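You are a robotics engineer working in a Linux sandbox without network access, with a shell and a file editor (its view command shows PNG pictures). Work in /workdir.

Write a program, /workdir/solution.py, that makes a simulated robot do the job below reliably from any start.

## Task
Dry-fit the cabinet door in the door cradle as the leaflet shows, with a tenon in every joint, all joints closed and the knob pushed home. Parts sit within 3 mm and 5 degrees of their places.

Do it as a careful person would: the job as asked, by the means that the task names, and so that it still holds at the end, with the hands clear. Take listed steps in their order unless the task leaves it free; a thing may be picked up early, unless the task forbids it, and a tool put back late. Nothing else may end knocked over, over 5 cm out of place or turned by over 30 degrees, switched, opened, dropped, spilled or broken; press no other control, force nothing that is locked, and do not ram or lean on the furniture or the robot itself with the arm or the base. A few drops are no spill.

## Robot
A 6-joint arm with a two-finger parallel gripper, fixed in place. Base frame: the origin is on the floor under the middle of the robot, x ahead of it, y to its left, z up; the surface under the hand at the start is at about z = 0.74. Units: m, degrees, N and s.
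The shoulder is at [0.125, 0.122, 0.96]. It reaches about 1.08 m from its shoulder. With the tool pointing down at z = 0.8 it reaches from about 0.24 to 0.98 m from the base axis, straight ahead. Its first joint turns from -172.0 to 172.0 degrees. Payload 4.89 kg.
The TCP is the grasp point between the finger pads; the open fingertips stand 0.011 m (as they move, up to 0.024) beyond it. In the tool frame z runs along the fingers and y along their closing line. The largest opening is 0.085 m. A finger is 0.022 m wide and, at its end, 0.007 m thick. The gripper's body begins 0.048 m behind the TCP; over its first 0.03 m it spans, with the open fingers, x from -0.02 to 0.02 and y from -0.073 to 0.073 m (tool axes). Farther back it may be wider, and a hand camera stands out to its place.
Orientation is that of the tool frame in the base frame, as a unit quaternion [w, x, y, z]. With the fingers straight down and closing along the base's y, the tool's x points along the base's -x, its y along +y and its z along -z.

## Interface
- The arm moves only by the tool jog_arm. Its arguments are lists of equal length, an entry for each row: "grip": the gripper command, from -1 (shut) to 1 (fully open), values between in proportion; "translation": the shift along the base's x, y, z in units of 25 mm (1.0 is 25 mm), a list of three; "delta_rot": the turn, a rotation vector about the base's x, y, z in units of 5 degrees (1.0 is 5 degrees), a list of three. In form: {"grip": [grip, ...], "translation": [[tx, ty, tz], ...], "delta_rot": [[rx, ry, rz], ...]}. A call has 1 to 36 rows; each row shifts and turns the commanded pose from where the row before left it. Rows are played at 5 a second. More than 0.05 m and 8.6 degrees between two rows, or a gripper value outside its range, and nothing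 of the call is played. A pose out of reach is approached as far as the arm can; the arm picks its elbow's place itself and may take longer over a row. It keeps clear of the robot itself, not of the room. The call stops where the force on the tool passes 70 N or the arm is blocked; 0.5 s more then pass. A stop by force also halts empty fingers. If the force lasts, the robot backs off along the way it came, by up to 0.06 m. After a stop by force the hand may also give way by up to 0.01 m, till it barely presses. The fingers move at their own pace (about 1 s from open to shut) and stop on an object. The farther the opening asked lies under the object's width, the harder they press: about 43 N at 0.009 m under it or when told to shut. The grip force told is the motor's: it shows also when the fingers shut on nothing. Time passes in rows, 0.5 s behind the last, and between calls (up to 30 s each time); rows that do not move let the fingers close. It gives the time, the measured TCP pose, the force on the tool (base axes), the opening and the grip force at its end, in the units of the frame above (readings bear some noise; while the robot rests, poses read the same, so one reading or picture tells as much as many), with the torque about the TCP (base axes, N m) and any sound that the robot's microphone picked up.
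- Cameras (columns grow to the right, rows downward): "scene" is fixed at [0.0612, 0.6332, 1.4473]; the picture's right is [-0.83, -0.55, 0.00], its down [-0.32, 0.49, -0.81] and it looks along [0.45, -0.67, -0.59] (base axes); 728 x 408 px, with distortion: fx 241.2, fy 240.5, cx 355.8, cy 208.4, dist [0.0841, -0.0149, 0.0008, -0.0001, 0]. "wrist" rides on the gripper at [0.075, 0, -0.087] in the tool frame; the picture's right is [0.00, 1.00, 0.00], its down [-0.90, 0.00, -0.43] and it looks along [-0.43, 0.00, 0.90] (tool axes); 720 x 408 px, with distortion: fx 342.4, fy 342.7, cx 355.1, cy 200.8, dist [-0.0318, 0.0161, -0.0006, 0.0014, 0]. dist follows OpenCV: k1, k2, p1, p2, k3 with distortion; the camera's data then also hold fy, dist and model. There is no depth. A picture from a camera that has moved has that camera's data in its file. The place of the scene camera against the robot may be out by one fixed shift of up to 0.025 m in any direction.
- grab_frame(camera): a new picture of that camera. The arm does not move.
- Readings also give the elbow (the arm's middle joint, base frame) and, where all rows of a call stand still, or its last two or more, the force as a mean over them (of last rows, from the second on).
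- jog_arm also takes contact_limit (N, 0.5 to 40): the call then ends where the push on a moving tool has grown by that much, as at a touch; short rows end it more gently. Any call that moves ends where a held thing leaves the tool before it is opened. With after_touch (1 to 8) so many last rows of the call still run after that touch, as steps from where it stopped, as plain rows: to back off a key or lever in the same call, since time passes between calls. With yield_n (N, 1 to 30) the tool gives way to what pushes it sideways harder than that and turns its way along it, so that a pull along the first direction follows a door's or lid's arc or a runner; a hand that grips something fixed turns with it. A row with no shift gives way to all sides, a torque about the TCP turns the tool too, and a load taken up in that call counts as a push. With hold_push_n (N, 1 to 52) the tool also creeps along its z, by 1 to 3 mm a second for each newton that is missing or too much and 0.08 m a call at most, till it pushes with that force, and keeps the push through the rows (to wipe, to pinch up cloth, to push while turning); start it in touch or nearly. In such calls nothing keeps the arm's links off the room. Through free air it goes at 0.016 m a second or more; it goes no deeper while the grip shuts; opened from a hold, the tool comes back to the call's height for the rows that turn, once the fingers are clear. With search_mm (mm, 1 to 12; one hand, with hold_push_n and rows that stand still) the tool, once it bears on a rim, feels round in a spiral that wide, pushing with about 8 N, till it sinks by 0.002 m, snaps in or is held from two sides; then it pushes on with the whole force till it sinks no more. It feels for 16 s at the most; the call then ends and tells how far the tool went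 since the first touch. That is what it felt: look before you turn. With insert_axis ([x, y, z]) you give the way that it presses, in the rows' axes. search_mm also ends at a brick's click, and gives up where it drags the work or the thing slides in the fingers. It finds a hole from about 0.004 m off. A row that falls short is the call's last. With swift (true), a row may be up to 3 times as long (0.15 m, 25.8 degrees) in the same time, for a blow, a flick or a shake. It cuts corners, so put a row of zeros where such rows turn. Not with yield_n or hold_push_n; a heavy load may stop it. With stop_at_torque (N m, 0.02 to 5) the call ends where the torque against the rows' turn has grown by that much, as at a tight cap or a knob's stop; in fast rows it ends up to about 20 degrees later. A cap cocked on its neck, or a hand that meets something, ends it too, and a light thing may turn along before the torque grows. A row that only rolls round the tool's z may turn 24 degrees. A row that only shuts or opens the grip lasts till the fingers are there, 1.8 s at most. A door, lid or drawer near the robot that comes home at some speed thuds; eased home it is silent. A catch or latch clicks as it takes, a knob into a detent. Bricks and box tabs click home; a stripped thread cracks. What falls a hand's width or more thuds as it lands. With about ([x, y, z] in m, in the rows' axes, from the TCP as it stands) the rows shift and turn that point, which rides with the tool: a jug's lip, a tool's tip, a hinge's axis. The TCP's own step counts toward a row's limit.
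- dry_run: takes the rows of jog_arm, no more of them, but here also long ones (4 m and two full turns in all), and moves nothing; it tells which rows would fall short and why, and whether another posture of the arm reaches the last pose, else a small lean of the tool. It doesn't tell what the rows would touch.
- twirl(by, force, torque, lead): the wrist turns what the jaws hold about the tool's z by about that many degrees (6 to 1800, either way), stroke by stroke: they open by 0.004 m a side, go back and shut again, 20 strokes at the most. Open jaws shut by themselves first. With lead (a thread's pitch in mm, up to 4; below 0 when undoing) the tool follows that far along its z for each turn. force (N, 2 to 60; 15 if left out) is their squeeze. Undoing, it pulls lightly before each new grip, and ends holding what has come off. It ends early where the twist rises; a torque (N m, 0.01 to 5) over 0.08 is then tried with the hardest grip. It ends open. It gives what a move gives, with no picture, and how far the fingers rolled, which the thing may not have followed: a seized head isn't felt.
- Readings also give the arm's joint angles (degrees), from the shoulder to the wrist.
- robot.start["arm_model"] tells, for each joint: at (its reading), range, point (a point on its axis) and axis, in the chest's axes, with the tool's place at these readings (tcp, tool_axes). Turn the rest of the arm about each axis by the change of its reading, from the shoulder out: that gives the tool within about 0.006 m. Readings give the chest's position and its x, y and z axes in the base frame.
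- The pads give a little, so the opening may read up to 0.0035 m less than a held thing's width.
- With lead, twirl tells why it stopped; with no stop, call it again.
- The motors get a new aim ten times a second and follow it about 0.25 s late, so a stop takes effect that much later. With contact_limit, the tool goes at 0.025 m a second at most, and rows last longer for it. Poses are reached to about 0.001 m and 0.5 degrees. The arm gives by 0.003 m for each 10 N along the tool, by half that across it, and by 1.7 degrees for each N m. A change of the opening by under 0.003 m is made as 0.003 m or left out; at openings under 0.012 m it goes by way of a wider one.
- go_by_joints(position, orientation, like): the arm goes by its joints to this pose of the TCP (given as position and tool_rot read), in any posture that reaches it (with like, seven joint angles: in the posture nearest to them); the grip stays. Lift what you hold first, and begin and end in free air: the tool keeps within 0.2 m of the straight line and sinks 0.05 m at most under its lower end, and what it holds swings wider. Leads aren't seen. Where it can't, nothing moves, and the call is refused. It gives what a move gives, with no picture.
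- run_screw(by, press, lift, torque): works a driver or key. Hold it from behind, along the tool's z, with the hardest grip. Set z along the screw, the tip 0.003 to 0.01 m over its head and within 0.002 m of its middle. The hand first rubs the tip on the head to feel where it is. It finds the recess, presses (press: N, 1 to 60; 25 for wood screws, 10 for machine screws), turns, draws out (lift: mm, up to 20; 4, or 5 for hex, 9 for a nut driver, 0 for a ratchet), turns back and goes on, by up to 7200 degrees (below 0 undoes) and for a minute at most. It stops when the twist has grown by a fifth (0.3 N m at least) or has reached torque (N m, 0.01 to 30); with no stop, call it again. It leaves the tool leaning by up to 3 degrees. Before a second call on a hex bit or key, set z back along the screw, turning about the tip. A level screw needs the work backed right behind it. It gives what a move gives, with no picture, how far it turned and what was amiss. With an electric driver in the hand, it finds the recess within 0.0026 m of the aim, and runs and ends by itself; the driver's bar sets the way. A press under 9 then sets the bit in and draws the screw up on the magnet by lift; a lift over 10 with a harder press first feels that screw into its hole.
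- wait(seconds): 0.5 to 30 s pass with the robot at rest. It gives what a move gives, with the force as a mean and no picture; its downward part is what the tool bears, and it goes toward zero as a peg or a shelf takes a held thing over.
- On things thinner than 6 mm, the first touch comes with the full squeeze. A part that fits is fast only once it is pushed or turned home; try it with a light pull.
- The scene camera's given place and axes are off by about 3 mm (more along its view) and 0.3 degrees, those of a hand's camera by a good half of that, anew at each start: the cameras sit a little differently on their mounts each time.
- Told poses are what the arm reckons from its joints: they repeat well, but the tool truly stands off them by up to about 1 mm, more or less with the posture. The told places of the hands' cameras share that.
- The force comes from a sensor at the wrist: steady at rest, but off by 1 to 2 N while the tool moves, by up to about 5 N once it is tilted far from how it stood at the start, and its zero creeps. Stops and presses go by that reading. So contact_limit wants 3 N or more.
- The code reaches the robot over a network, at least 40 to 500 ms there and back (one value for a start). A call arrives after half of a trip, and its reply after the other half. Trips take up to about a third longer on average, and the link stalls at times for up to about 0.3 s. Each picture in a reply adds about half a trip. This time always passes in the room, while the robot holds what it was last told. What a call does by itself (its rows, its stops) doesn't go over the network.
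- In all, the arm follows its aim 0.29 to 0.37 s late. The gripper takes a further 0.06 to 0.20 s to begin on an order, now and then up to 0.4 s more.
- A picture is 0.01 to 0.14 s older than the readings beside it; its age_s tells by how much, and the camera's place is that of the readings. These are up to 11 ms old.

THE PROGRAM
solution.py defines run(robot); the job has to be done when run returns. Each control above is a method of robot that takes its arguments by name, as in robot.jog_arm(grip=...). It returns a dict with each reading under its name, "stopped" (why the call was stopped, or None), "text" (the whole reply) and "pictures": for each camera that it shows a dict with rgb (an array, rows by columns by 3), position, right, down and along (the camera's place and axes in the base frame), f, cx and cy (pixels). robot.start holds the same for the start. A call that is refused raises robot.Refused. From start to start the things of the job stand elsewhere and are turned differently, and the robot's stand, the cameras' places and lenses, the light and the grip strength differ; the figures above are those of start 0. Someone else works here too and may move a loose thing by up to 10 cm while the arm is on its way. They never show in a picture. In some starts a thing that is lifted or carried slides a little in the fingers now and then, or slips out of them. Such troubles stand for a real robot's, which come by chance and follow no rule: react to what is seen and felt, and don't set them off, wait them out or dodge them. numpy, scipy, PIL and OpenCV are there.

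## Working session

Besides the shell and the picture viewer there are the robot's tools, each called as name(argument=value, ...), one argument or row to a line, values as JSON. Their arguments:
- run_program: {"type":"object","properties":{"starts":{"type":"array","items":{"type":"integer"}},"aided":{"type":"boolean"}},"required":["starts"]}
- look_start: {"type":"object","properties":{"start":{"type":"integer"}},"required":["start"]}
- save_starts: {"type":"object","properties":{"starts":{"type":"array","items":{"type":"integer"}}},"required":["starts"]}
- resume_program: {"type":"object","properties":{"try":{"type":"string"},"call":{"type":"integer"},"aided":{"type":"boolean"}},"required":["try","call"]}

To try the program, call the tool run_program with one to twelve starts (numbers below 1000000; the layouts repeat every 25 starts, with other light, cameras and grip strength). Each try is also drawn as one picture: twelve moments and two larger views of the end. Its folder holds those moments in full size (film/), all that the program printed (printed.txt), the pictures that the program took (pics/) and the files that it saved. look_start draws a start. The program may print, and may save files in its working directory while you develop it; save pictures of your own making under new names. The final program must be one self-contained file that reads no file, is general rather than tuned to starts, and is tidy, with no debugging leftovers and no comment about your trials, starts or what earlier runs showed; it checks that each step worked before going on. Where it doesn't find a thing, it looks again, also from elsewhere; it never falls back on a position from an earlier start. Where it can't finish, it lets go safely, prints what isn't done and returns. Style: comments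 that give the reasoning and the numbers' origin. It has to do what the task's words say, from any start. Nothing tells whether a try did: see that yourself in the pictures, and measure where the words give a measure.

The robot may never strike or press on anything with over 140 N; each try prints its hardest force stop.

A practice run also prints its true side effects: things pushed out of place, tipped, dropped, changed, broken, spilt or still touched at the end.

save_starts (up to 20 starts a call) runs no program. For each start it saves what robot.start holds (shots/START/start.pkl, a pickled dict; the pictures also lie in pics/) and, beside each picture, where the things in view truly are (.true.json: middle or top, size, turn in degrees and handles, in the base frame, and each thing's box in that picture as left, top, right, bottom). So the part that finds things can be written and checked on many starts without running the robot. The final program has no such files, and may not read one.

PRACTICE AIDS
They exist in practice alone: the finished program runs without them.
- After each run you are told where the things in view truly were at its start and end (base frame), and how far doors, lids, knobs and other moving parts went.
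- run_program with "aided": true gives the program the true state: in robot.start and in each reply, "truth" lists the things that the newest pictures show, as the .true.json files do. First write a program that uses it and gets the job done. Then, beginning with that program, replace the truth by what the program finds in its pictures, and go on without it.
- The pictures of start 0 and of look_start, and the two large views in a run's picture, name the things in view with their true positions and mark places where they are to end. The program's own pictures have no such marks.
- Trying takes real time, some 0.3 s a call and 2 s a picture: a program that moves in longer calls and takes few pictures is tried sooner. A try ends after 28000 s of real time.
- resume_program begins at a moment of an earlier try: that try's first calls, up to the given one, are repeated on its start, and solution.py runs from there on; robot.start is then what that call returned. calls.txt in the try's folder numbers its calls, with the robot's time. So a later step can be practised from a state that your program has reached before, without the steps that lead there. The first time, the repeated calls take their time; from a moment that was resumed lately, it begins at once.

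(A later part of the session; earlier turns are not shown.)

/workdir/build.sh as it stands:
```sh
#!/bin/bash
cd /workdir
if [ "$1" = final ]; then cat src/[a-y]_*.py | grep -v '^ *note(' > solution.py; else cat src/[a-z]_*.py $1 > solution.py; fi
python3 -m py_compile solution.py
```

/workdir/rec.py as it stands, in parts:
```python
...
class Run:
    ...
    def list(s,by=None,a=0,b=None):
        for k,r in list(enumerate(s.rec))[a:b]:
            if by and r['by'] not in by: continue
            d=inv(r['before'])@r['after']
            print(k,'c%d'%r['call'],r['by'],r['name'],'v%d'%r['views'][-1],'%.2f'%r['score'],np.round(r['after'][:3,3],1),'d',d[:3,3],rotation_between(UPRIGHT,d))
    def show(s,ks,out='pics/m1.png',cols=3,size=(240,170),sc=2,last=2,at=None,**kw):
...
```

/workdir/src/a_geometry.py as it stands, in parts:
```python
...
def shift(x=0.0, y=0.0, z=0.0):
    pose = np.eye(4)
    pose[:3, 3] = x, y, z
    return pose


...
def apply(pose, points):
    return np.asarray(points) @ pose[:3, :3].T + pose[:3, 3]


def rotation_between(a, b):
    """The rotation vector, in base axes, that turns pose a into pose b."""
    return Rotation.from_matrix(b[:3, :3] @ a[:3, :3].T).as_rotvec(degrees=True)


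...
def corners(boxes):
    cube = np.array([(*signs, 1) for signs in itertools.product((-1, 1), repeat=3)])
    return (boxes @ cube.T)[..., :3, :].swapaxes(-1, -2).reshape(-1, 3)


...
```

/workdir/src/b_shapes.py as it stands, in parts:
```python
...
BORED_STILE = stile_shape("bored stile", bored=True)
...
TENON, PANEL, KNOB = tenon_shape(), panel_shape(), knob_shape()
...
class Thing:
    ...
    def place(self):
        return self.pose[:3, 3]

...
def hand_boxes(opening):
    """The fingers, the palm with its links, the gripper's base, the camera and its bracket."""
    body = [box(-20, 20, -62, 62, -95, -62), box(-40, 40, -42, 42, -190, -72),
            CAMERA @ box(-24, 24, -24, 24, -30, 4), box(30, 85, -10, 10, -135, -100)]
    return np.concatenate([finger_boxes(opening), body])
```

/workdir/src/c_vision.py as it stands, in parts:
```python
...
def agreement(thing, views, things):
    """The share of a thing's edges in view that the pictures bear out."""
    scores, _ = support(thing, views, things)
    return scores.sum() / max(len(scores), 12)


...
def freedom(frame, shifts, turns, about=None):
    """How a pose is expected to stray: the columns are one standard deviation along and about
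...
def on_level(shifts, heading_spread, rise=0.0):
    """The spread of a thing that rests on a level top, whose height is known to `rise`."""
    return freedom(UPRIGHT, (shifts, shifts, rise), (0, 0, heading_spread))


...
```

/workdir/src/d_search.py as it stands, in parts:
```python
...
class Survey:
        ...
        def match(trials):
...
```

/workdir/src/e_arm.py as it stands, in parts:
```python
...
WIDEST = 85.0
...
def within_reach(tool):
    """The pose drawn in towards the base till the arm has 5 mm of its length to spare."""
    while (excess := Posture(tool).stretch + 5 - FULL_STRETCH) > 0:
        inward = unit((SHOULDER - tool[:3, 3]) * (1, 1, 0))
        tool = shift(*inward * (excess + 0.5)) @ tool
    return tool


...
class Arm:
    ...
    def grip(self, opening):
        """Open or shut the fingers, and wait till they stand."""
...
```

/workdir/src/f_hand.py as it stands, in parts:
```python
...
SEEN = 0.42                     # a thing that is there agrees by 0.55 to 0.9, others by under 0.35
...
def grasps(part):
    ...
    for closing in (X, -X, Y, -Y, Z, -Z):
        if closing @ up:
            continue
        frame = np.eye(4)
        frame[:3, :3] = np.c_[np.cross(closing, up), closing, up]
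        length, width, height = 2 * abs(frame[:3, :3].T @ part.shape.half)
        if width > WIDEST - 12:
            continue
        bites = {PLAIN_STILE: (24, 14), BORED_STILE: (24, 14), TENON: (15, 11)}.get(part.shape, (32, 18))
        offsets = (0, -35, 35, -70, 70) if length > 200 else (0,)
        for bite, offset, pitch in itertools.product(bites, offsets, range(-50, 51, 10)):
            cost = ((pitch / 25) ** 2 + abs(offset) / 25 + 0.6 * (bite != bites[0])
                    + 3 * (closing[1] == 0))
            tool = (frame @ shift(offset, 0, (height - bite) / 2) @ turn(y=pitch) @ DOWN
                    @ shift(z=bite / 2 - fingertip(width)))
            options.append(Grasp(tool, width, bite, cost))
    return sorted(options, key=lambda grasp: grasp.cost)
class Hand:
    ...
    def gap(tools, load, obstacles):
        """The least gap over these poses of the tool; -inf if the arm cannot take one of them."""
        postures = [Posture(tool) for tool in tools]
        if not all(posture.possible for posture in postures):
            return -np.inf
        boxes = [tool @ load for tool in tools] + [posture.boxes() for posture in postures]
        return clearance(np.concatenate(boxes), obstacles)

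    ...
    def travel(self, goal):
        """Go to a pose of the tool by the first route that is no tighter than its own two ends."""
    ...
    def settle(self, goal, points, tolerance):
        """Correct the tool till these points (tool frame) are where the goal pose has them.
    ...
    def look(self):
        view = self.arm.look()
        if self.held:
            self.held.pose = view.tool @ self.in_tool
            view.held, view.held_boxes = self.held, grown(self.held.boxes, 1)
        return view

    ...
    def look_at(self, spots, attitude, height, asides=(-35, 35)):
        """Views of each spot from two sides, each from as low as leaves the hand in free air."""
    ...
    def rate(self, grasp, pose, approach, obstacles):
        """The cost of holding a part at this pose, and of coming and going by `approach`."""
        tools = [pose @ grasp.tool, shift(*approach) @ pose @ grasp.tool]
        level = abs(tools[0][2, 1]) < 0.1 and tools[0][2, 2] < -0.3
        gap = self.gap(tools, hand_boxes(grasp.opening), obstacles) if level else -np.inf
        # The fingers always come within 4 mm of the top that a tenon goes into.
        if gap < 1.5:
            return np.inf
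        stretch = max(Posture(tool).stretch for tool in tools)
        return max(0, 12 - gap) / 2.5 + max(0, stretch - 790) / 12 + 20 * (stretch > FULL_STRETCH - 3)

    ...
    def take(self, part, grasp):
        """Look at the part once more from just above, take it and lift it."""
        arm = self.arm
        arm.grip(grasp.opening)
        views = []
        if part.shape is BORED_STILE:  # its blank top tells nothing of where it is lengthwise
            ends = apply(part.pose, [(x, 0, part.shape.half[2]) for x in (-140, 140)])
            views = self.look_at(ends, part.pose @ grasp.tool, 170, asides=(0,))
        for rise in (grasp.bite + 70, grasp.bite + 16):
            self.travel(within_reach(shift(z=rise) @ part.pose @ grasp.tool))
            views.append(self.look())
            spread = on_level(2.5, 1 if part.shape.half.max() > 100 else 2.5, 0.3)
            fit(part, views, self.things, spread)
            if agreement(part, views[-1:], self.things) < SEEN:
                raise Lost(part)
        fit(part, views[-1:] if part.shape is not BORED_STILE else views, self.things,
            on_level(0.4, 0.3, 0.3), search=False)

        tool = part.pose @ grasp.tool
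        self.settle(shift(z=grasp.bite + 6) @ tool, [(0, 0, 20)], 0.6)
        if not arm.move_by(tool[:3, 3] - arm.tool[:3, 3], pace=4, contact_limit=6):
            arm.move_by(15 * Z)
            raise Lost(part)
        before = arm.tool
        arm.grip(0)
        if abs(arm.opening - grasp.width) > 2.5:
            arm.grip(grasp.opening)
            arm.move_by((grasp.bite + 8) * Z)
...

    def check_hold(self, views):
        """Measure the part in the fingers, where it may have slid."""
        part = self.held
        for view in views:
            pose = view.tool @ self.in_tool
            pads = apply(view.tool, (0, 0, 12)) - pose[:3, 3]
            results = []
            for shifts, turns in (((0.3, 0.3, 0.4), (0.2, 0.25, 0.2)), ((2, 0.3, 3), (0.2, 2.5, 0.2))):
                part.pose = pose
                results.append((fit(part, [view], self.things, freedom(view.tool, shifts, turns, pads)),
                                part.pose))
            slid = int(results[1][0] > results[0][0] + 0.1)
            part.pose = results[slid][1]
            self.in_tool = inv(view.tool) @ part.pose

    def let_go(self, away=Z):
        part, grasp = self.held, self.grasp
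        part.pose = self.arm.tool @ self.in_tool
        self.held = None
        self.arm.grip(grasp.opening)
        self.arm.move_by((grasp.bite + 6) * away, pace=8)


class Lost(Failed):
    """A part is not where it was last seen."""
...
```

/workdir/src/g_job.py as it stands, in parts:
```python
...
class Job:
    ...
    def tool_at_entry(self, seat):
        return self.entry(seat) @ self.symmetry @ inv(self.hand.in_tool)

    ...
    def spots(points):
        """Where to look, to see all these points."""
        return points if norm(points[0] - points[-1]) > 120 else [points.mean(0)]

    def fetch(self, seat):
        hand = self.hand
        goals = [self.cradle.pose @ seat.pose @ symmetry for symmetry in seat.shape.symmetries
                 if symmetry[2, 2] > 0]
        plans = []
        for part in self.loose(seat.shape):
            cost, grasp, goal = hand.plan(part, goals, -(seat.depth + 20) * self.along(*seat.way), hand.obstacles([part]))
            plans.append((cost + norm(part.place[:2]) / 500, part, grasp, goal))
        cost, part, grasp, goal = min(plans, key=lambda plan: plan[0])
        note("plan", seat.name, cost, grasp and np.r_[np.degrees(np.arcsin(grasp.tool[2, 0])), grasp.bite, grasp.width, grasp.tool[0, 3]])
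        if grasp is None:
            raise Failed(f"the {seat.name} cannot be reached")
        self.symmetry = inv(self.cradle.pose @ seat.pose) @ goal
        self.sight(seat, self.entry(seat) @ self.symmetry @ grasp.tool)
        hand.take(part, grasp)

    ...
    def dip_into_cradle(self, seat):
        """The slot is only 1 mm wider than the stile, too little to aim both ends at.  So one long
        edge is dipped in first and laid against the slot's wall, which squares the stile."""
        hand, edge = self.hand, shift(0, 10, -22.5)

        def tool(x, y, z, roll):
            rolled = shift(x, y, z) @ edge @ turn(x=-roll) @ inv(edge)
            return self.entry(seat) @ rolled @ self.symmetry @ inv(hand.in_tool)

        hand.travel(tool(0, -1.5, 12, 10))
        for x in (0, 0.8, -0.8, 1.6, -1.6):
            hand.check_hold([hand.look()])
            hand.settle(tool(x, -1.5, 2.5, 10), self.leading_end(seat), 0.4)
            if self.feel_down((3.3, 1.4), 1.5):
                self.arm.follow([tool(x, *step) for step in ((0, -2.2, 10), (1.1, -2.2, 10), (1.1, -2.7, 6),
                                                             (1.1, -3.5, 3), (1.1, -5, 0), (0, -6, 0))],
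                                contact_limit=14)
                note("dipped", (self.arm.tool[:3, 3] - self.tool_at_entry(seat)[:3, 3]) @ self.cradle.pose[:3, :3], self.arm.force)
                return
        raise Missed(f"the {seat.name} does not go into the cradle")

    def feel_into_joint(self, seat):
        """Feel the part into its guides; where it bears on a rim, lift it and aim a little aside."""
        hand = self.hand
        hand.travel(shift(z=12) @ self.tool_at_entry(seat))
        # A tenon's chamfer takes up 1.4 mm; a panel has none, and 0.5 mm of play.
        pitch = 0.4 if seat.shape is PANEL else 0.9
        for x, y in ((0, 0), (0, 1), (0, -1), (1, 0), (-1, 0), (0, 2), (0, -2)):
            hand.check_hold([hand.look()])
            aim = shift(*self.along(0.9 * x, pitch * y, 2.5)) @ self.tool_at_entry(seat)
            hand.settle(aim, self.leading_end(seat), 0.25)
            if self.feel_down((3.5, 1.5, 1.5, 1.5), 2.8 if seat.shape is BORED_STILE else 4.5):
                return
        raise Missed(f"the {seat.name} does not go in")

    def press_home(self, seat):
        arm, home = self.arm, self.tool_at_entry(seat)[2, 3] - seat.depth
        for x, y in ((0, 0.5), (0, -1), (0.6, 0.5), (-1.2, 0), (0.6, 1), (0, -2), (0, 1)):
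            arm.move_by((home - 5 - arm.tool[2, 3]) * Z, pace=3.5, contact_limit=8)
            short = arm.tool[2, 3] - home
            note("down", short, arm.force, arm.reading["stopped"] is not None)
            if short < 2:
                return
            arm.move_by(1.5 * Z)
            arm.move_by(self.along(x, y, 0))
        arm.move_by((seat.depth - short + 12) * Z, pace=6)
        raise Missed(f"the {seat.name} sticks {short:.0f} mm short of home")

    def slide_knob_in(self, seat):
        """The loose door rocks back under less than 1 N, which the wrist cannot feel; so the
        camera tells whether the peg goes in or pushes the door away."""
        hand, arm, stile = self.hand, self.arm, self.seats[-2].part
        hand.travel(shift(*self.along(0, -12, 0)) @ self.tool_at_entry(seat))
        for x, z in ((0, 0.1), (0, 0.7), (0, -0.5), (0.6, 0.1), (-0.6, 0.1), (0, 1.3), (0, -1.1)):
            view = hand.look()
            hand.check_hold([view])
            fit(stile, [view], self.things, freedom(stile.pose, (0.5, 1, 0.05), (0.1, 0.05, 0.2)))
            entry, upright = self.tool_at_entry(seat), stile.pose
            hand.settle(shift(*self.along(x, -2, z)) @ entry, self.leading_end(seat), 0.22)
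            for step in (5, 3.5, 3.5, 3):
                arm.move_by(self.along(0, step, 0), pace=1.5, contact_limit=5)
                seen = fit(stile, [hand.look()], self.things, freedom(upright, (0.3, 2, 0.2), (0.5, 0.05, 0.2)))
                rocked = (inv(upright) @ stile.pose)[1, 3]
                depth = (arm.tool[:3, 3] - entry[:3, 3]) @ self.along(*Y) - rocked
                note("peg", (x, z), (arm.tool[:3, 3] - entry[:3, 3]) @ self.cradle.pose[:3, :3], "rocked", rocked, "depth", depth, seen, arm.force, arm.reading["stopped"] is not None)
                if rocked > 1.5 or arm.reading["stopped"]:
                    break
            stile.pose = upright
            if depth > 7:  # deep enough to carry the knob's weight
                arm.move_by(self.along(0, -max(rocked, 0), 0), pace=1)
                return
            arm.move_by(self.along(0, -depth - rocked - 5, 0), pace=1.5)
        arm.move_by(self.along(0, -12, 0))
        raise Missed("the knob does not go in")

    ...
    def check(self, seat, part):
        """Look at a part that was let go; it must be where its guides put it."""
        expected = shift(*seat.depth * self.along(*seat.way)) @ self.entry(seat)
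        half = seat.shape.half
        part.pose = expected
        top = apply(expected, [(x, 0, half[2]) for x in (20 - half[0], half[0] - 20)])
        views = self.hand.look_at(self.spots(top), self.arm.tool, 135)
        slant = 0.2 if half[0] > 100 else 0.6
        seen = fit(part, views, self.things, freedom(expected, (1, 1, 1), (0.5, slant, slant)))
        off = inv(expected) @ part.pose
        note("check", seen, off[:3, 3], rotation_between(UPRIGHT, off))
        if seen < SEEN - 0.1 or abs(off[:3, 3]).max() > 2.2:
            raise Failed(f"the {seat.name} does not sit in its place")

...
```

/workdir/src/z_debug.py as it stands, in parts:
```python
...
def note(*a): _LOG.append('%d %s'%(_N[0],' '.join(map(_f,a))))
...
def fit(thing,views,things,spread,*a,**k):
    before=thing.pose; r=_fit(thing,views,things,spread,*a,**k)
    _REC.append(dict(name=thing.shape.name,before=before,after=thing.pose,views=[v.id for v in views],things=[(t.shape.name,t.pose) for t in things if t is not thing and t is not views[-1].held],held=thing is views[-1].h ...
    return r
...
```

run_program(
  starts=[50,26,27],
  aided=true,
)

```text
start 50: the program ran to its end; ended at 635 s after 421 calls; force stops 0; side effects: none; picture: runs/022_start50/film.png
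truly, at the start (base frame, m): plain door stile middle [0.817, -0.089, 0.762], turned 100.0 degrees; bored door stile middle [0.524, -0.125, 0.762], turned 96.0 degrees; door end rail middle [0.55, 0.08, 0.795], turned 67.0 degrees; beech tenon middle [0.706, -0.358, 0.772], turned -71.0 degrees; beech tenon middle [0.779, -0.401, 0.772], turned -71.0 degrees; twin-grooved rail middle [0.551, 0.352, 0.795], turned -156.0 degrees; beech tenon middle [0.727, -0.419, 0.772], turned -71.0 degrees; beech tenon middle [0.811, -0.323, 0.772], turned -71.0 degrees; door end rail middle [0.893, 0.206, 0.795], turned -136.0 degrees; beech tenon middle [0.758, -0.34, 0.772], turned -71.0 degrees; beech tenon middle [0.831, -0.383, 0.772], turned -71.0 degrees; walnut door panel middle [0.71, 0.2, 0.81], turned -90.0 degrees; walnut door panel middle [0.77, 0.2, 0.81], turned -90.0 degrees; walnut door knob middle [0.607, -0.161, 0.76], turned 156.0 degrees; rail stand middle [0.65, 0.2, 0.752], turned -90.0 degrees
truly, at the end (base frame, m): plain door stile middle [0.71, -0.099, 0.774], turned 90.0 degrees; bored door stile middle [0.524, -0.125, 0.762], turned 96.0 degrees; door end rail middle [0.71, 0.028, 0.852], turned -90.0 degrees; beech tenon middle [0.779, -0.401, 0.772], turned -71.0 degrees; twin-grooved rail middle [0.623, 0.386, 0.763], turned -61.0 degrees; beech tenon middle [0.71, -0.226, 0.796], turned -90.0 degrees; beech tenon middle [0.811, -0.323, 0.772], turned -71.0 degrees; door end rail middle [0.893, 0.206, 0.795], turned -136.0 degrees; beech tenon middle [0.71, -0.099, 0.796], turned -90.0 degrees; beech tenon middle [0.831, -0.383, 0.772], turned -71.0 degrees; walnut door panel middle [0.71, 0.2, 0.81], turned -90.0 degrees; walnut door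 panel middle [0.77, 0.2, 0.81], turned -90.0 degrees; walnut door knob middle [0.607, -0.161, 0.76], turned 156.0 degrees; rail stand middle [0.65, 0.2, 0.752], turned -90.0 degrees
EXC play:815 < follow:823 < travel:965 < feel_into_joint:1420 < fill:1513 < run:1522 Slipped('the part left the fingers')
cpu 19 seats 5

start 26: the program ran to its end; ended at 708 s after 522 calls; force stops 0; side effects: none; picture: runs/022_start26/film.png
truly, at the start (base frame, m): plain door stile middle [0.738, -0.229, 0.762], turned -90.0 degrees; bored door stile middle [0.46, -0.276, 0.762], turned -102.0 degrees; door end rail middle [0.657, 0.015, 0.795], turned -173.0 degrees; beech tenon middle [0.654, -0.509, 0.772], turned -116.0 degrees; beech tenon middle [0.676, -0.59, 0.772], turned -116.0 degrees; twin-grooved rail middle [0.555, -0.143, 0.795], turned -124.0 degrees; beech tenon middle [0.626, -0.566, 0.772], turned -116.0 degrees; beech tenon middle [0.753, -0.557, 0.772], turned -116.0 degrees; door end rail middle [0.795, -0.172, 0.795], turned -115.0 degrees; beech tenon middle [0.704, -0.533, 0.772], turned -116.0 degrees; beech tenon middle [0.725, -0.614, 0.772], turned -116.0 degrees; walnut door panel middle [0.684, 0.128, 0.81], turned -84.0 degrees; walnut door panel middle [0.744, 0.134, 0.81], turned -84.0 degrees; walnut door knob middle [0.567, -0.312, 0.76], turned 148.0 degrees; rail stand middle [0.625, 0.121, 0.752], turned -84.0 degrees
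truly, at the end (base frame, m): plain door stile middle [0.66, -0.2, 0.774], turned -90.0 degrees; bored door stile middle [0.46, -0.276, 0.762], turned -102.0 degrees; door end rail middle [0.661, -0.326, 0.852], turned 90.0 degrees; beech tenon middle [0.675, -0.59, 0.772], turned -116.0 degrees; twin-grooved rail middle [0.661, -0.2, 0.852], turned -90.0 degrees; beech tenon middle [0.753, -0.557, 0.772], turned -116.0 degrees; door end rail middle [0.661, -0.072, 0.852], turned -90.0 degrees; beech tenon middle [0.725, -0.614, 0.772], turned -116.0 degrees; walnut door panel middle [0.684, 0.128, 0.81], turned -84.0 degrees; walnut door panel middle [0.744, 0.134, 0.81], turned -84.0 degrees; walnut door knob middle [0.567, -0.312, 0.76], turned 148.0 degrees; rail stand middle [0.625, 0.121, 0.752], turned -84.0 degrees; cabinet door leaflet middle [0.956, -0.246, 0.873], turned -89.0 degrees
EXC sight:1380 < fetch:1362 < fill:1506 < run:1522 < run:1526 < run:1563 Failed('the twin-grooved rail that is to take the first panel does not show')
cpu 20 seats 7

start 27: the program ran to its end; ended at 363 s after 240 calls; force stops 0; side effects: none; picture: runs/022_start27/film.png
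truly, at the start (base frame, m): plain door stile middle [0.749, -0.058, 0.762], turned -90.0 degrees; bored door stile middle [0.651, 0.016, 0.762], turned 83.0 degrees; door end rail middle [0.74, 0.379, 0.795], turned 167.0 degrees; beech tenon middle [0.817, -0.295, 0.772], turned -112.0 degrees; beech tenon middle [0.845, -0.375, 0.772], turned -112.0 degrees; twin-grooved rail middle [0.754, 0.152, 0.795], turned 167.0 degrees; beech tenon middle [0.794, -0.355, 0.772], turned -112.0 degrees; beech tenon middle [0.92, -0.336, 0.772], turned -112.0 degrees; door end rail middle [0.617, 0.214, 0.795], turned -20.0 degrees; beech tenon middle [0.868, -0.315, 0.772], turned -112.0 degrees; beech tenon middle [0.896, -0.395, 0.772], turned -112.0 degrees; walnut door panel middle [0.86, 0.25, 0.81], turned -90.0 degrees; walnut door panel middle [0.92, 0.25, 0.81], turned -90.0 degrees; walnut door knob middle [0.652, -0.285, 0.76], turned 52.0 degrees; rail stand middle [0.8, 0.25, 0.752], turned -90.0 degrees
truly, at the end (base frame, m): plain door stile middle [0.86, -0.05, 0.774], turned -90.0 degrees; bored door stile middle [0.651, 0.016, 0.762], turned 83.0 degrees; door end rail middle [0.74, 0.379, 0.795], turned 167.0 degrees; beech tenon middle [0.86, 0.078, 0.796], turned -90.0 degrees; beech tenon middle [0.845, -0.375, 0.772], turned -112.0 degrees; twin-grooved rail middle [0.754, 0.152, 0.795], turned 167.0 degrees; beech tenon middle [0.834, -0.288, 0.768], turned -103.0 degrees; beech tenon middle [0.919, -0.336, 0.772], turned -112.0 degrees; door end rail middle [0.617, 0.214, 0.795], turned -20.0 degrees; beech tenon middle [0.868, -0.315, 0.772], turned -112.0 degrees; beech tenon middle [0.896, -0.395, 0.772], turned -112.0 degrees; walnut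 door panel middle [0.86, 0.25, 0.81], turned -90.0 degrees; walnut door panel middle [0.92, 0.25, 0.81], turned -90.0 degrees; walnut door knob middle [0.652, -0.285, 0.76], turned 52.0 degrees; tenon block middle [0.829, -0.334, 0.752], turned -112.0 degrees; cabinet door leaflet middle [1.131, -0.034, 0.873], turned -87.0 degrees
EXC play:815 < follow:823 < travel:965 < feel_into_joint:1420 < fill:1513 < run:1522 Slipped('the part left the fingers')
cpu 17 seats 2
```

```bash
cd /workdir; cut -c1-150 runs/022_start50/log.txt | grep -v ' find ' | head -150
```

```text
50 cradle [709.56 -99.00 740.00] 0.78
62 mount [1.03 2.69 -2.73] [-0.17 -0.20 0.03]
98 mount [0.93 2.46 -2.53] [-0.21 -0.19 0.03]
98 ink [0.29 10.34]
98 plan plain stile 1.68 [-0.00 24.00 20.00 -0.00]
145 probe [0.43 7.12 -0.29] [0.13 0.67 0.38]
146 probe [0.53 7.22 -0.99] [0.13 0.72 0.44]
147 dipped [-0.08 -0.10 -6.16] [-0.40 -0.30 -1.40]
148 down 1.14 [-1.00 -0.90 0.10] True
166 check 0.89 [-0.31 0.16 0.49] [-0.22 -0.11 0.03]
166 plan first lower tenon 3.74 [-0.00 11.00 8.00 0.00]
203 probe [0.32 0.09 -1.18] [0.36 -0.41 -0.26]
204 probe [0.32 0.29 -1.48] [0.15 -0.90 3.45]
205 probe [0.12 0.69 -1.29] [0.04 -1.26 6.11]
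212 probe [-0.16 0.59 -1.46] [0.81 -0.17 -0.72]
213 probe [-0.25 0.59 -1.96] [0.35 -0.70 0.44]
214 probe [-0.05 0.89 -2.26] [-1.24 -1.43 3.55]
215 probe [-0.35 0.98 -2.96] [-0.56 -2.08 5.07]
225 probe [0.32 -0.68 0.95] [0.69 -0.57 4.61]
232 probe [0.96 -0.18 -1.32] [0.07 0.19 0.73]
233 probe [0.76 -0.28 -2.32] [0.20 0.77 0.99]
234 probe [0.26 -0.29 -3.42] [-1.47 0.64 3.59]
235 probe [0.06 -0.40 -5.62] [-1.33 0.47 2.68]
236 down -1.93 [-0.90 0.10 0.60] True
246 check 0.86 [1.58 -0.06 -0.03] [0.03 -0.12 -0.16]
246 plan middle lower tenon 3.68 [-0.00 11.00 8.00 -0.00]
286 probe [0.13 -0.71 -0.99] [0.82 -0.42 -0.01]
287 probe [-0.07 -0.51 -2.59] [0.69 -0.75 -0.02]
288 probe [0.23 -0.52 -3.39] [1.67 -0.68 1.25]
289 probe [0.23 -0.03 -5.89] [0.96 -0.62 0.00]
290 down -1.99 [-0.80 0.00 1.40] True
300 check 0.86 [-1.25 0.18 -0.93] [0.06 -0.07 -0.03]
300 plan last lower tenon 4.04 [-0.00 11.00 8.00 -0.00]
338 probe [-0.09 -0.50 -1.04] [0.26 0.17 1.06]
339 probe [-0.08 -0.21 -3.04] [0.29 0.49 1.32]
340 probe [0.02 -0.41 -4.14] [0.42 0.51 1.33]
341 probe [-0.18 -0.42 -6.04] [0.73 -0.70 1.19]
342 down 0.56 [-1.60 -0.80 1.30] True
352 check 0.87 [-0.30 0.20 -0.57] [-0.10 0.19 0.06]
352 plan first rail 1.88 [-0.00 32.00 20.00 -0.00]
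387 probe [-0.11 0.07 -0.72] [0.52 -0.34 0.11]
388 probe [-0.20 0.26 -2.32] [0.57 -0.43 0.36]
389 probe [-0.20 0.06 -4.32] [0.52 0.01 0.32]
390 probe [-0.30 0.35 -5.52] [0.21 -0.18 -0.11]
391 down 0.18 [-1.10 -0.20 0.90] True
400 check 0.78 [-0.41 0.38 0.84] [-0.20 -0.03 0.34]
400 plan middle rail 1.66 [-0.00 32.00 20.00 -0.00]
421 STOP stopped in row 5: the held thing left the tool; the commanded pose is now the measured one
EXC play:815 < follow:823 < travel:965 < feel_into_joint:1420 < fill:1513 < run:1522 Slipped('the part left the fingers')
```

```bash
cd /workdir && for s in 26 27; do grep -v -e ' find ' -e cradle -e mount runs/022_start$s/log.txt | cut -c1-100 | awk '{ if ($2=="probe") {l=$0} else { if (l) print l; l=""; print } }'; done; tail -8 runs/022_start50/calls.txt | tr '\n' ' '; tail -8 runs/022_start27/calls.txt | tr '\n' ' '
cat > /tmp/q.py <<'E'
import sys; sys.path.insert(0,'/workdir')
from rec import *
r=Run('022_start26'); r.list(a=-4); n=len(r.rec); r.show([n-2,n-1],cols=2,size=(300,200))
E
python3 /tmp/q.py
```

```text
98 ink [0.62 10.94]
98 plan plain stile 2.28 [-0.00 14.00 20.00 0.00]
145 probe [-0.06 8.29 -1.30] [-0.23 -0.53 1.19]
146 dipped [0.64 0.09 -5.79] [0.70 0.50 -1.20]
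147 down 1.31 [-0.20 -0.60 -0.20] True
163 check 0.91 [0.93 0.34 0.67] [-0.18 -0.01 -0.02]
163 plan first lower tenon 3.75 [-0.00 11.00 8.00 -0.00]
206 probe [1.08 -0.02 -6.18] [0.31 -0.19 0.29]
207 down -2.48 [-0.10 0.50 0.40] True
217 check 0.84 [-0.42 0.67 -1.14] [-0.02 0.13 -0.12]
217 plan middle lower tenon 3.69 [-0.00 11.00 8.00 0.00]
283 probe [-0.28 -0.62 -3.41] [-0.70 0.99 4.06]
284 down -2.11 [0.20 0.50 0.80] True
294 check 0.84 [0.89 -0.22 -0.36] [0.01 -0.25 0.03]
294 plan last lower tenon 3.86 [-0.00 11.00 8.00 0.00]
346 probe [-0.32 0.61 -6.21] [0.27 -0.79 0.44]
347 down -0.41 [-0.40 -0.20 0.20] True
357 check 0.77 [-0.96 0.89 -0.49] [-0.01 -0.17 0.00]
357 plan first rail 1.73 [-0.00 32.00 20.00 -0.00]
400 probe [-0.02 -0.09 -5.87] [0.36 -0.52 0.30]
401 down 0.23 [-0.20 0.30 0.40] True
410 check 0.86 [-0.67 0.57 0.03] [0.14 0.11 0.01]
410 plan middle rail 1.31 [-0.00 32.00 20.00 -0.00]
446 probe [-0.58 0.03 -5.99] [0.23 0.28 -0.03]
447 down 0.01 [-0.30 -0.20 0.50] True
458 check 0.88 [0.57 0.74 -0.21] [0.25 0.00 0.30]
458 plan last rail 4.10 [20.00 18.00 20.00 -5.08]
502 probe [-0.27 -0.37 -5.32] [0.12 0.17 0.45]
503 down 0.28 [1.00 -0.70 -0.10] True
514 check 0.90 [0.61 -0.38 -0.04] [0.12 -0.06 -0.05]
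514 plan first panel 1.55 [-0.00 32.00 6.00 0.00]
EXC sight:1380 < fetch:1362 < fill:1506 < run:1522 < run:1526 < run:1563 Failed('the twin-grooved ra
97 ink [0.30 14.09]
97 plan plain stile 1.52 [-0.00 24.00 20.00 -0.00]
144 probe [-0.72 6.32 -1.28] [-0.19 -0.20 0.39]
145 dipped [0.58 0.22 -6.18] [0.20 0.40 -1.40]
146 down 0.72 [0.60 0.30 0.20] True
164 check 0.90 [0.72 -0.44 0.68] [-0.25 -0.13 0.07]
164 plan first lower tenon 3.74 [-0.00 11.00 8.00 -0.00]
203 probe [0.40 0.41 -5.09] [0.49 0.04 0.67]
204 down -1.89 [-1.70 0.60 6.40] False
214 check 0.88 [-1.16 0.41 -1.04] [0.01 0.30 -0.04]
214 plan middle lower tenon 3.91 [-0.00 11.00 8.00 -0.00]
240 STOP stopped in row 5: the held thing left the tool; the commanded pose is now the measured one
240 TEXT heard: thud
EXC play:815 < follow:823 < travel:965 < feel_into_joint:1420 < fill:1513 < run:1522 Slipped('the pa
414 623.7 s jog_arm 415 623.9 s grab_frame 416 625.3 s jog_arm 417 628.2 s jog_arm 418 629.9 s jog_arm 419 631.0 s jog_arm 420 632.6 s jog_arm 421 634.6 s jog_arm 233 351.9 s grab_frame 234 353.1 s jog_arm 235 355.0 s jog_arm 236 356.5 s jog_arm 237 357.6 s jog_arm 238 359.1 s jog_arm 239 360.8 s jog_arm 240 362.7 s jog_arm 104 c489 check_hold end rail v85 0.88 [ 661.1 -327.9  883.5] d [-0.5  -0.02 -0.02] [-0.    0.23 -0.01]
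105 c514 check end rail v87 0.90 [ 661.4 -326.1  851.4] d [ 0.61 -0.38 -0.04] [ 0.12 -0.06 -0.05]
106 c522 sight end rail v89 0.82 [661.  -72.1 851.7] d [-0.23 -0.1   0.2 ] [-0.08 -0.1  -0.34]
107 c522 sight twin-grooved rail v89 0.00 [ 661.  -200.4  851.4] d [0. 0. 0.] [0. 0. 0.]
```

View /workdir/pics/m1.png

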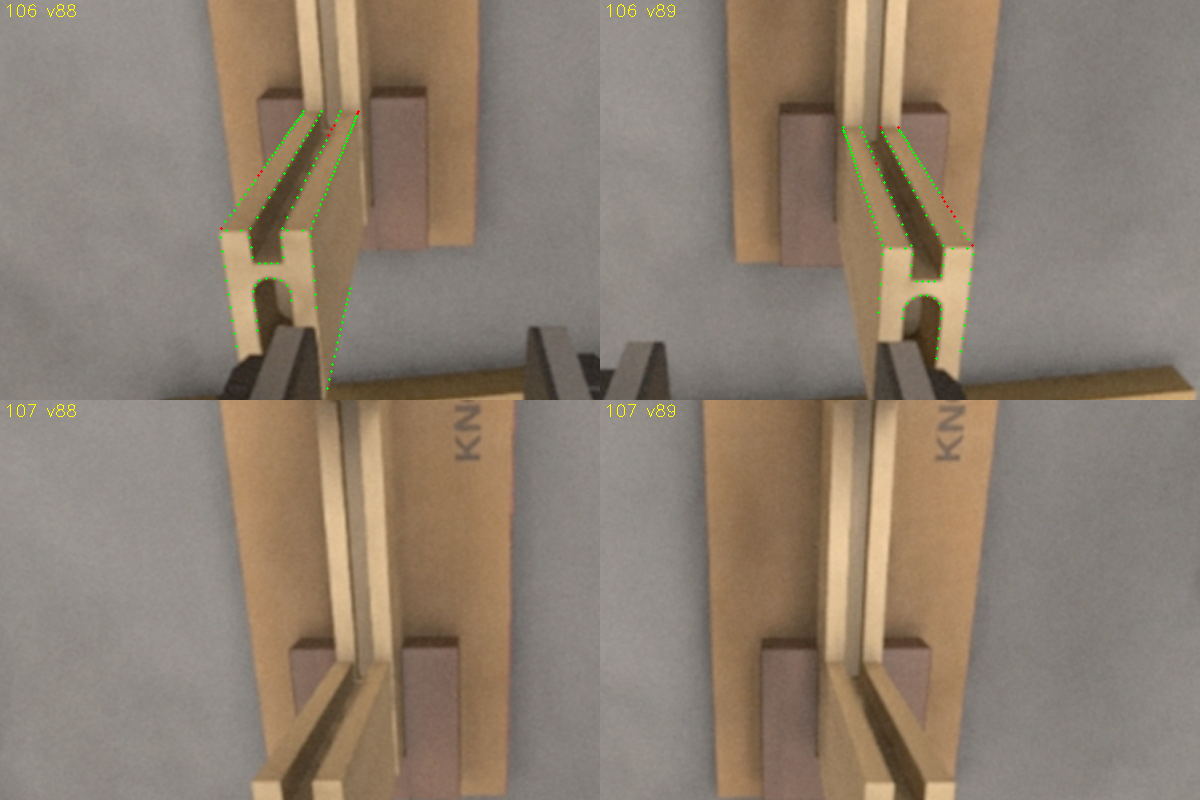

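```bash
cd /workdir && cat > /tmp/q.py <<'E'
import sys; sys.path.insert(0,'/workdir')
from rec import *
r=Run('022_start50'); ks=[k for k,x in enumerate(r.rec) if 150<x['call']<305]
r.list(a=ks[0],b=ks[-1]+1)
f=lambda by,n: [k for k in ks if r.rec[k]['by']==by and r.rec[k]['name']==n]
r.show([f('sight','plain stile')[0],f('take','tenon')[2],f('check_hold','tenon')[0],f('check_hold','tenon')[5],f('check','tenon')[0],f('check','tenon')[1]],cols=3,size=(130,110),sc=3.5,last=1)
E
python3 /tmp/q.py
```

```text
63 c166 check plain stile v42 0.89 [709.5 -98.9 774.5] d [-0.31  0.16  0.49] [-0.22 -0.11  0.03]
64 c174 sight plain stile v44 0.90 [709.5 -98.8 774. ] d [-0.03 -0.04 -0.44] [ 0.01 -0.13 -0.02]
65 c180 take tenon v45 0.72 [ 706.7 -357.6  772. ] d [ 0.21 -0.    0.  ] [ 0.    0.   -0.01]
66 c183 take tenon v46 0.62 [ 706.5 -357.8  772. ] d [ 0.05 -0.27  0.  ] [0.   0.   2.25]
67 c183 take tenon v46 0.60 [ 706.3 -357.9  772. ] d [ 0.06 -0.18  0.02] [ 0.    0.   -0.01]
68 c193 check_hold tenon v47 0.52 [709.8  28.5 828.2] d [-0.04 -0.13  0.03] [ 0.01 -0.04  0.  ]
69 c193 check_hold tenon v47 0.74 [710.1  30.5 826.1] d [-2.02  0.19 -2.02] [0.14 1.15 0.02]
70 c208 check_hold tenon v48 0.71 [709.1  28.1 818.5] d [-0.12 -0.57 -0.17] [-0.11  0.07 -0.01]
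71 c208 check_hold tenon v48 0.75 [709.1  28.8 817.2] d [-0.84 -0.58 -1.46] [-0.1  -0.2  -0.01]
72 c218 check_hold tenon v49 0.72 [709.6  28.4 818.9] d [ 0.01 -0.42 -0.08] [-0.08 -0.07 -0.02]
73 c218 check_hold tenon v49 0.86 [709.8  25.5 821.7] d [ 2.91 -0.2   2.65] [-0.06 -3.37 -0.01]
74 c228 check_hold tenon v50 0.57 [708.6  28.3 819.1] d [-0.12  0.12 -0.05] [0.06 0.03 0.02]
75 c228 check_hold tenon v50 0.90 [708.7  31.6 816. ] d [-3.39  0.15 -3.14] [0.09 2.9  0.02]
76 c246 check tenon v52 0.86 [709.2  26.7 795.5] d [ 1.58 -0.06 -0.03] [ 0.03 -0.12 -0.16]
77 c256 sight plain stile v54 0.94 [ 710.2 -100.3  774.7] d [1.5  0.72 0.64] [-0.15  0.11 -0.01]
78 c262 take tenon v55 0.77 [ 757.4 -339.3  772. ] d [-0.78 -0.97  0.  ] [ 0.    0.   -1.52]
79 c265 take tenon v56 0.63 [ 758.4 -339.5  772. ] d [ 0.49  0.95 -0.04] [0.   0.   2.94]
80 c265 take tenon v56 0.71 [ 758.4 -339.3  771.9] d [-0.13  0.01 -0.02] [ 0.  0. -0.]
81 c276 check_hold tenon v57 0.54 [ 710.6 -100.6  829.3] d [ 0.38 -0.11  0.16] [-0.   -0.25 -0.01]
82 c276 check_hold tenon v57 0.75 [ 710.9 -102.3  826. ] d [ 2.    0.17 -3.11] [ 0.04 -0.69  0.  ]
83 c300 check tenon v59 0.86 [710.4 -99.  795.8] d [-1.25  0.18 -0.93] [ 0.06 -0.07 -0.03]
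```

View /workdir/pics/m1.png

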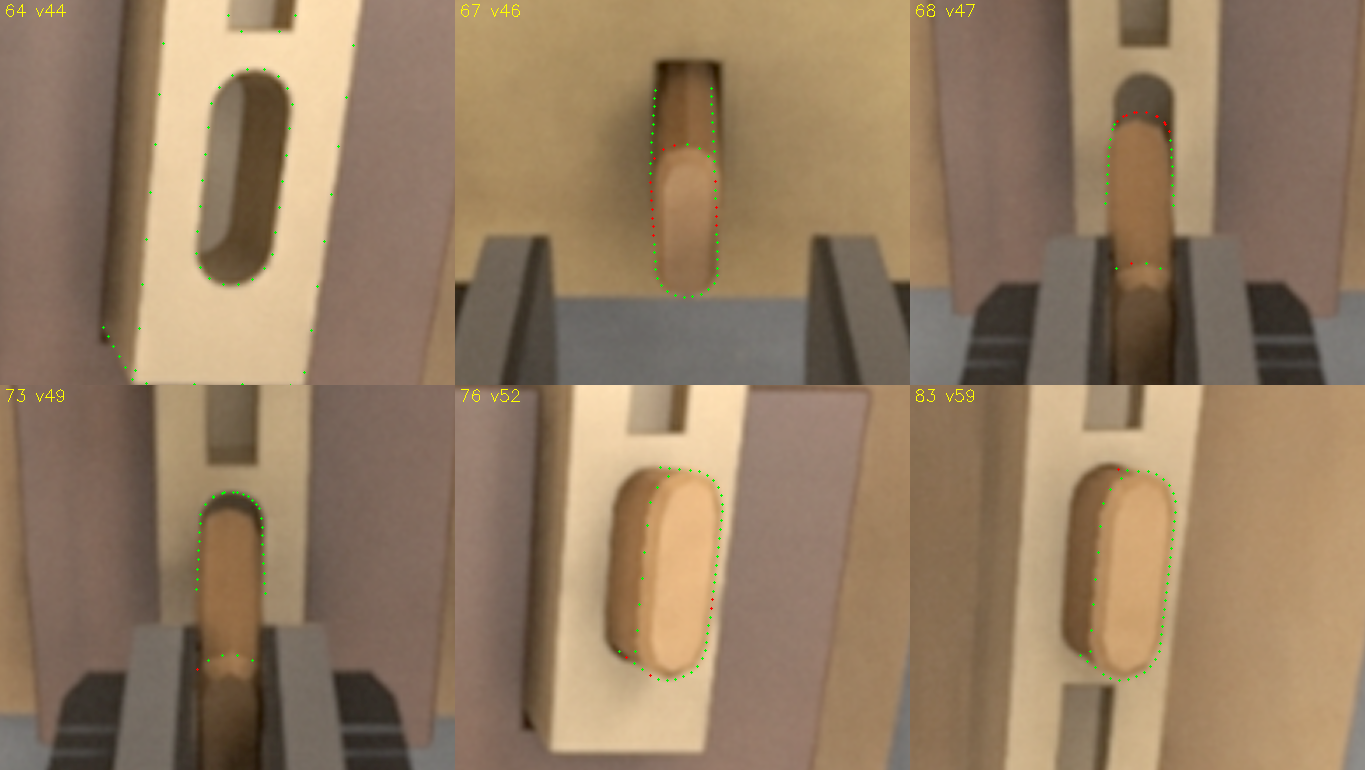

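```bash
cd /workdir && python3 - <<'E'
p='src/f_hand.py'; s=open(p).read()
i=s.index('        arm.grip(grasp.opening)\n        views = []'); j=s.index('        tool = part.pose @ grasp.tool\n        self.settle')
s=s[:i]+'''        arm.grip(grasp.opening)
        tool, top = part.pose @ grasp.tool, Z * (corners(part.boxes)[:, 2].max() - part.place[2])
        if part.shape is BORED_STILE:  # its blank top tells nothing of where it is lengthwise
            views = self.look_at(apply(part.pose, (-140 * X, 140 * X)) + top, tool, 170, asides=(0,))
        else:
            views = self.look_at([part.place + top], tool, 150)
        fit(part, views, self.things, on_level(2, 1 if part.shape.half.max() > 100 else 2, 0.3))
        if agreement(part, views[-1:], self.things) < SEEN:
            raise Lost(part)
        self.travel(within_reach(shift(z=grasp.bite + 16) @ part.pose @ grasp.tool))
        views.append(self.look())
        fit(part, views, self.things, on_level(0.4, 0.3, 0.3), search=False)
        if agreement(part, views[-1:], self.things) < SEEN - 0.1:
            raise Lost(part)

'''+s[j:]
i=s.index('    def check_hold'); j=s.index('    def let_go')
s=s[:i]+'''    def check_hold(self):
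        """Measure the part in the fingers, where it may have slid."""
        part, view = self.held, self.look()
        pose = part.pose
        pads = apply(view.tool, (0, 0, 12)) - part.place
        results = []
        for shifts, turns in (((0.5, 0.4, 0.4), (0.2, 0.25, 0.2)), ((2, 0.4, 3), (0.2, 2.5, 0.2))):
            part.pose = pose
            results.append((fit(part, [view], self.things, freedom(view.tool, shifts, turns, pads)), part.pose))
        part.pose = results[int(results[1][0] > results[0][0] + 0.15)][1]
        note("hold", results[0][0], results[1][0], (inv(view.tool) @ part.pose - self.in_tool)[:3, 3], rotation_between(self.in_tool, inv(view.tool) @ part.pose))
        self.in_tool = inv(view.tool) @ part.pose

'''+s[j:]
s=s.replace('''        gap = self.gap(tools, hand_boxes(grasp.opening), obstacles) if level else -np.inf
        # The fingers always come within 4 mm of the top that a tenon goes into.
        if gap < 1.5:
            return np.inf
''','''        gap = self.gap(tools, hand_boxes(grasp.opening), obstacles) if level else -np.inf
        if gap < 1.5:
            return np.inf
''')
s=s.replace("TENON: (15, 11)}","TENON: (15,)}")
open(p,'w').write(s)
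p='src/g_job.py'; s=open(p).read()
s=s.replace("hand.check_hold([hand.look()])\n            hand.settle(tool(x","hand.check_hold()\n            hand.settle(tool(x")
s=s.replace('''        hand.travel(shift(z=12) @ self.tool_at_entry(seat))
        # A tenon's''','''        # A tenon's''')
s=s.replace('''            hand.check_hold([hand.look()])
            aim =''','''            # From lower down, the hole's rim would show right behind the part's own edge.
            hand.travel(shift(z=40) @ self.tool_at_entry(seat))
            hand.check_hold()
            hand.travel(shift(z=7) @ self.tool_at_entry(seat))
            aim =''')
s=s.replace('''            view = hand.look()
            hand.check_hold([view])
            fit(stile, [view],''','''            hand.check_hold()
            fit(stile, [hand.look()],''')
s=s.replace("return points if norm(points[0] - points[-1]) > 120 else","return points if norm(points[0] - points[-1]) > 80 else")
s=s.replace("top = apply(expected, [(x, 0, half[2]) for x in (20 - half[0], half[0] - 20)])","top = apply(expected, [(x, 0, half[2]) for x in (15 - half[0], half[0] - 15)])")
s=s.replace("if short < 2:","if short < 3:")
s=s.replace('''        hand = self.hand
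        if seat.shape is KNOB:
            views = []''','''        hand = self.hand
        self.arm.grip(WIDEST)
        if seat.shape is KNOB:
            views = []''')
open(p,'w').write(s)
E
cat > logs.py <<'E'
import sys,glob,re
# compact per-seat summary of logs: python3 logs.py RUNPREFIX [starts]
for d in sorted(glob.glob(f'/workdir/runs/{sys.argv[1]}_start*'),key=lambda d:int(d.split('start')[1])):
    st=d.split('start')[1]
    if sys.argv[2:] and st not in sys.argv[2:]: continue
    out=[];cur=None
    for l in open(d+'/log.txt'):
        w=l.split()
        if not w: continue
        if w[0]=='EXC': out.append('EXC '+l[4:].strip()[-170:]); continue
        k=w[1]
        if k=='plan': out.append('|'+''.join(x[0] for x in re.match(r'\d+ plan ([a-z ]+)',l).group(1).split()))
        elif k=='hold':
            v=[float(x) for x in re.findall(r'-?\d+\.\d+',l)]
            out.append('h' if max(map(abs,v[2:5]))<1.2 else 'H(%.0f,%.0f,%.0f)'%(v[2],v[4],v[6]))
        elif k=='down': out.append('d%.0f'%float(w[2]))
        elif k=='peg': out.append('p')
        elif k=='STOP': out.append('SLIP@'+w[0] if 'left the tool' in l else 'STOP@'+w[0])
        elif k in('lost','found','park','prop','shove','failed','done','pinch','fell'): out.append('<'+' '.join(w[1:])[:70]+'@'+w[0]+'>')
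    print(st,' '.join(out).replace('h h','hh').replace('h d','hd').replace(' |','|'))
E
./build.sh
```

```text
(no output)
```

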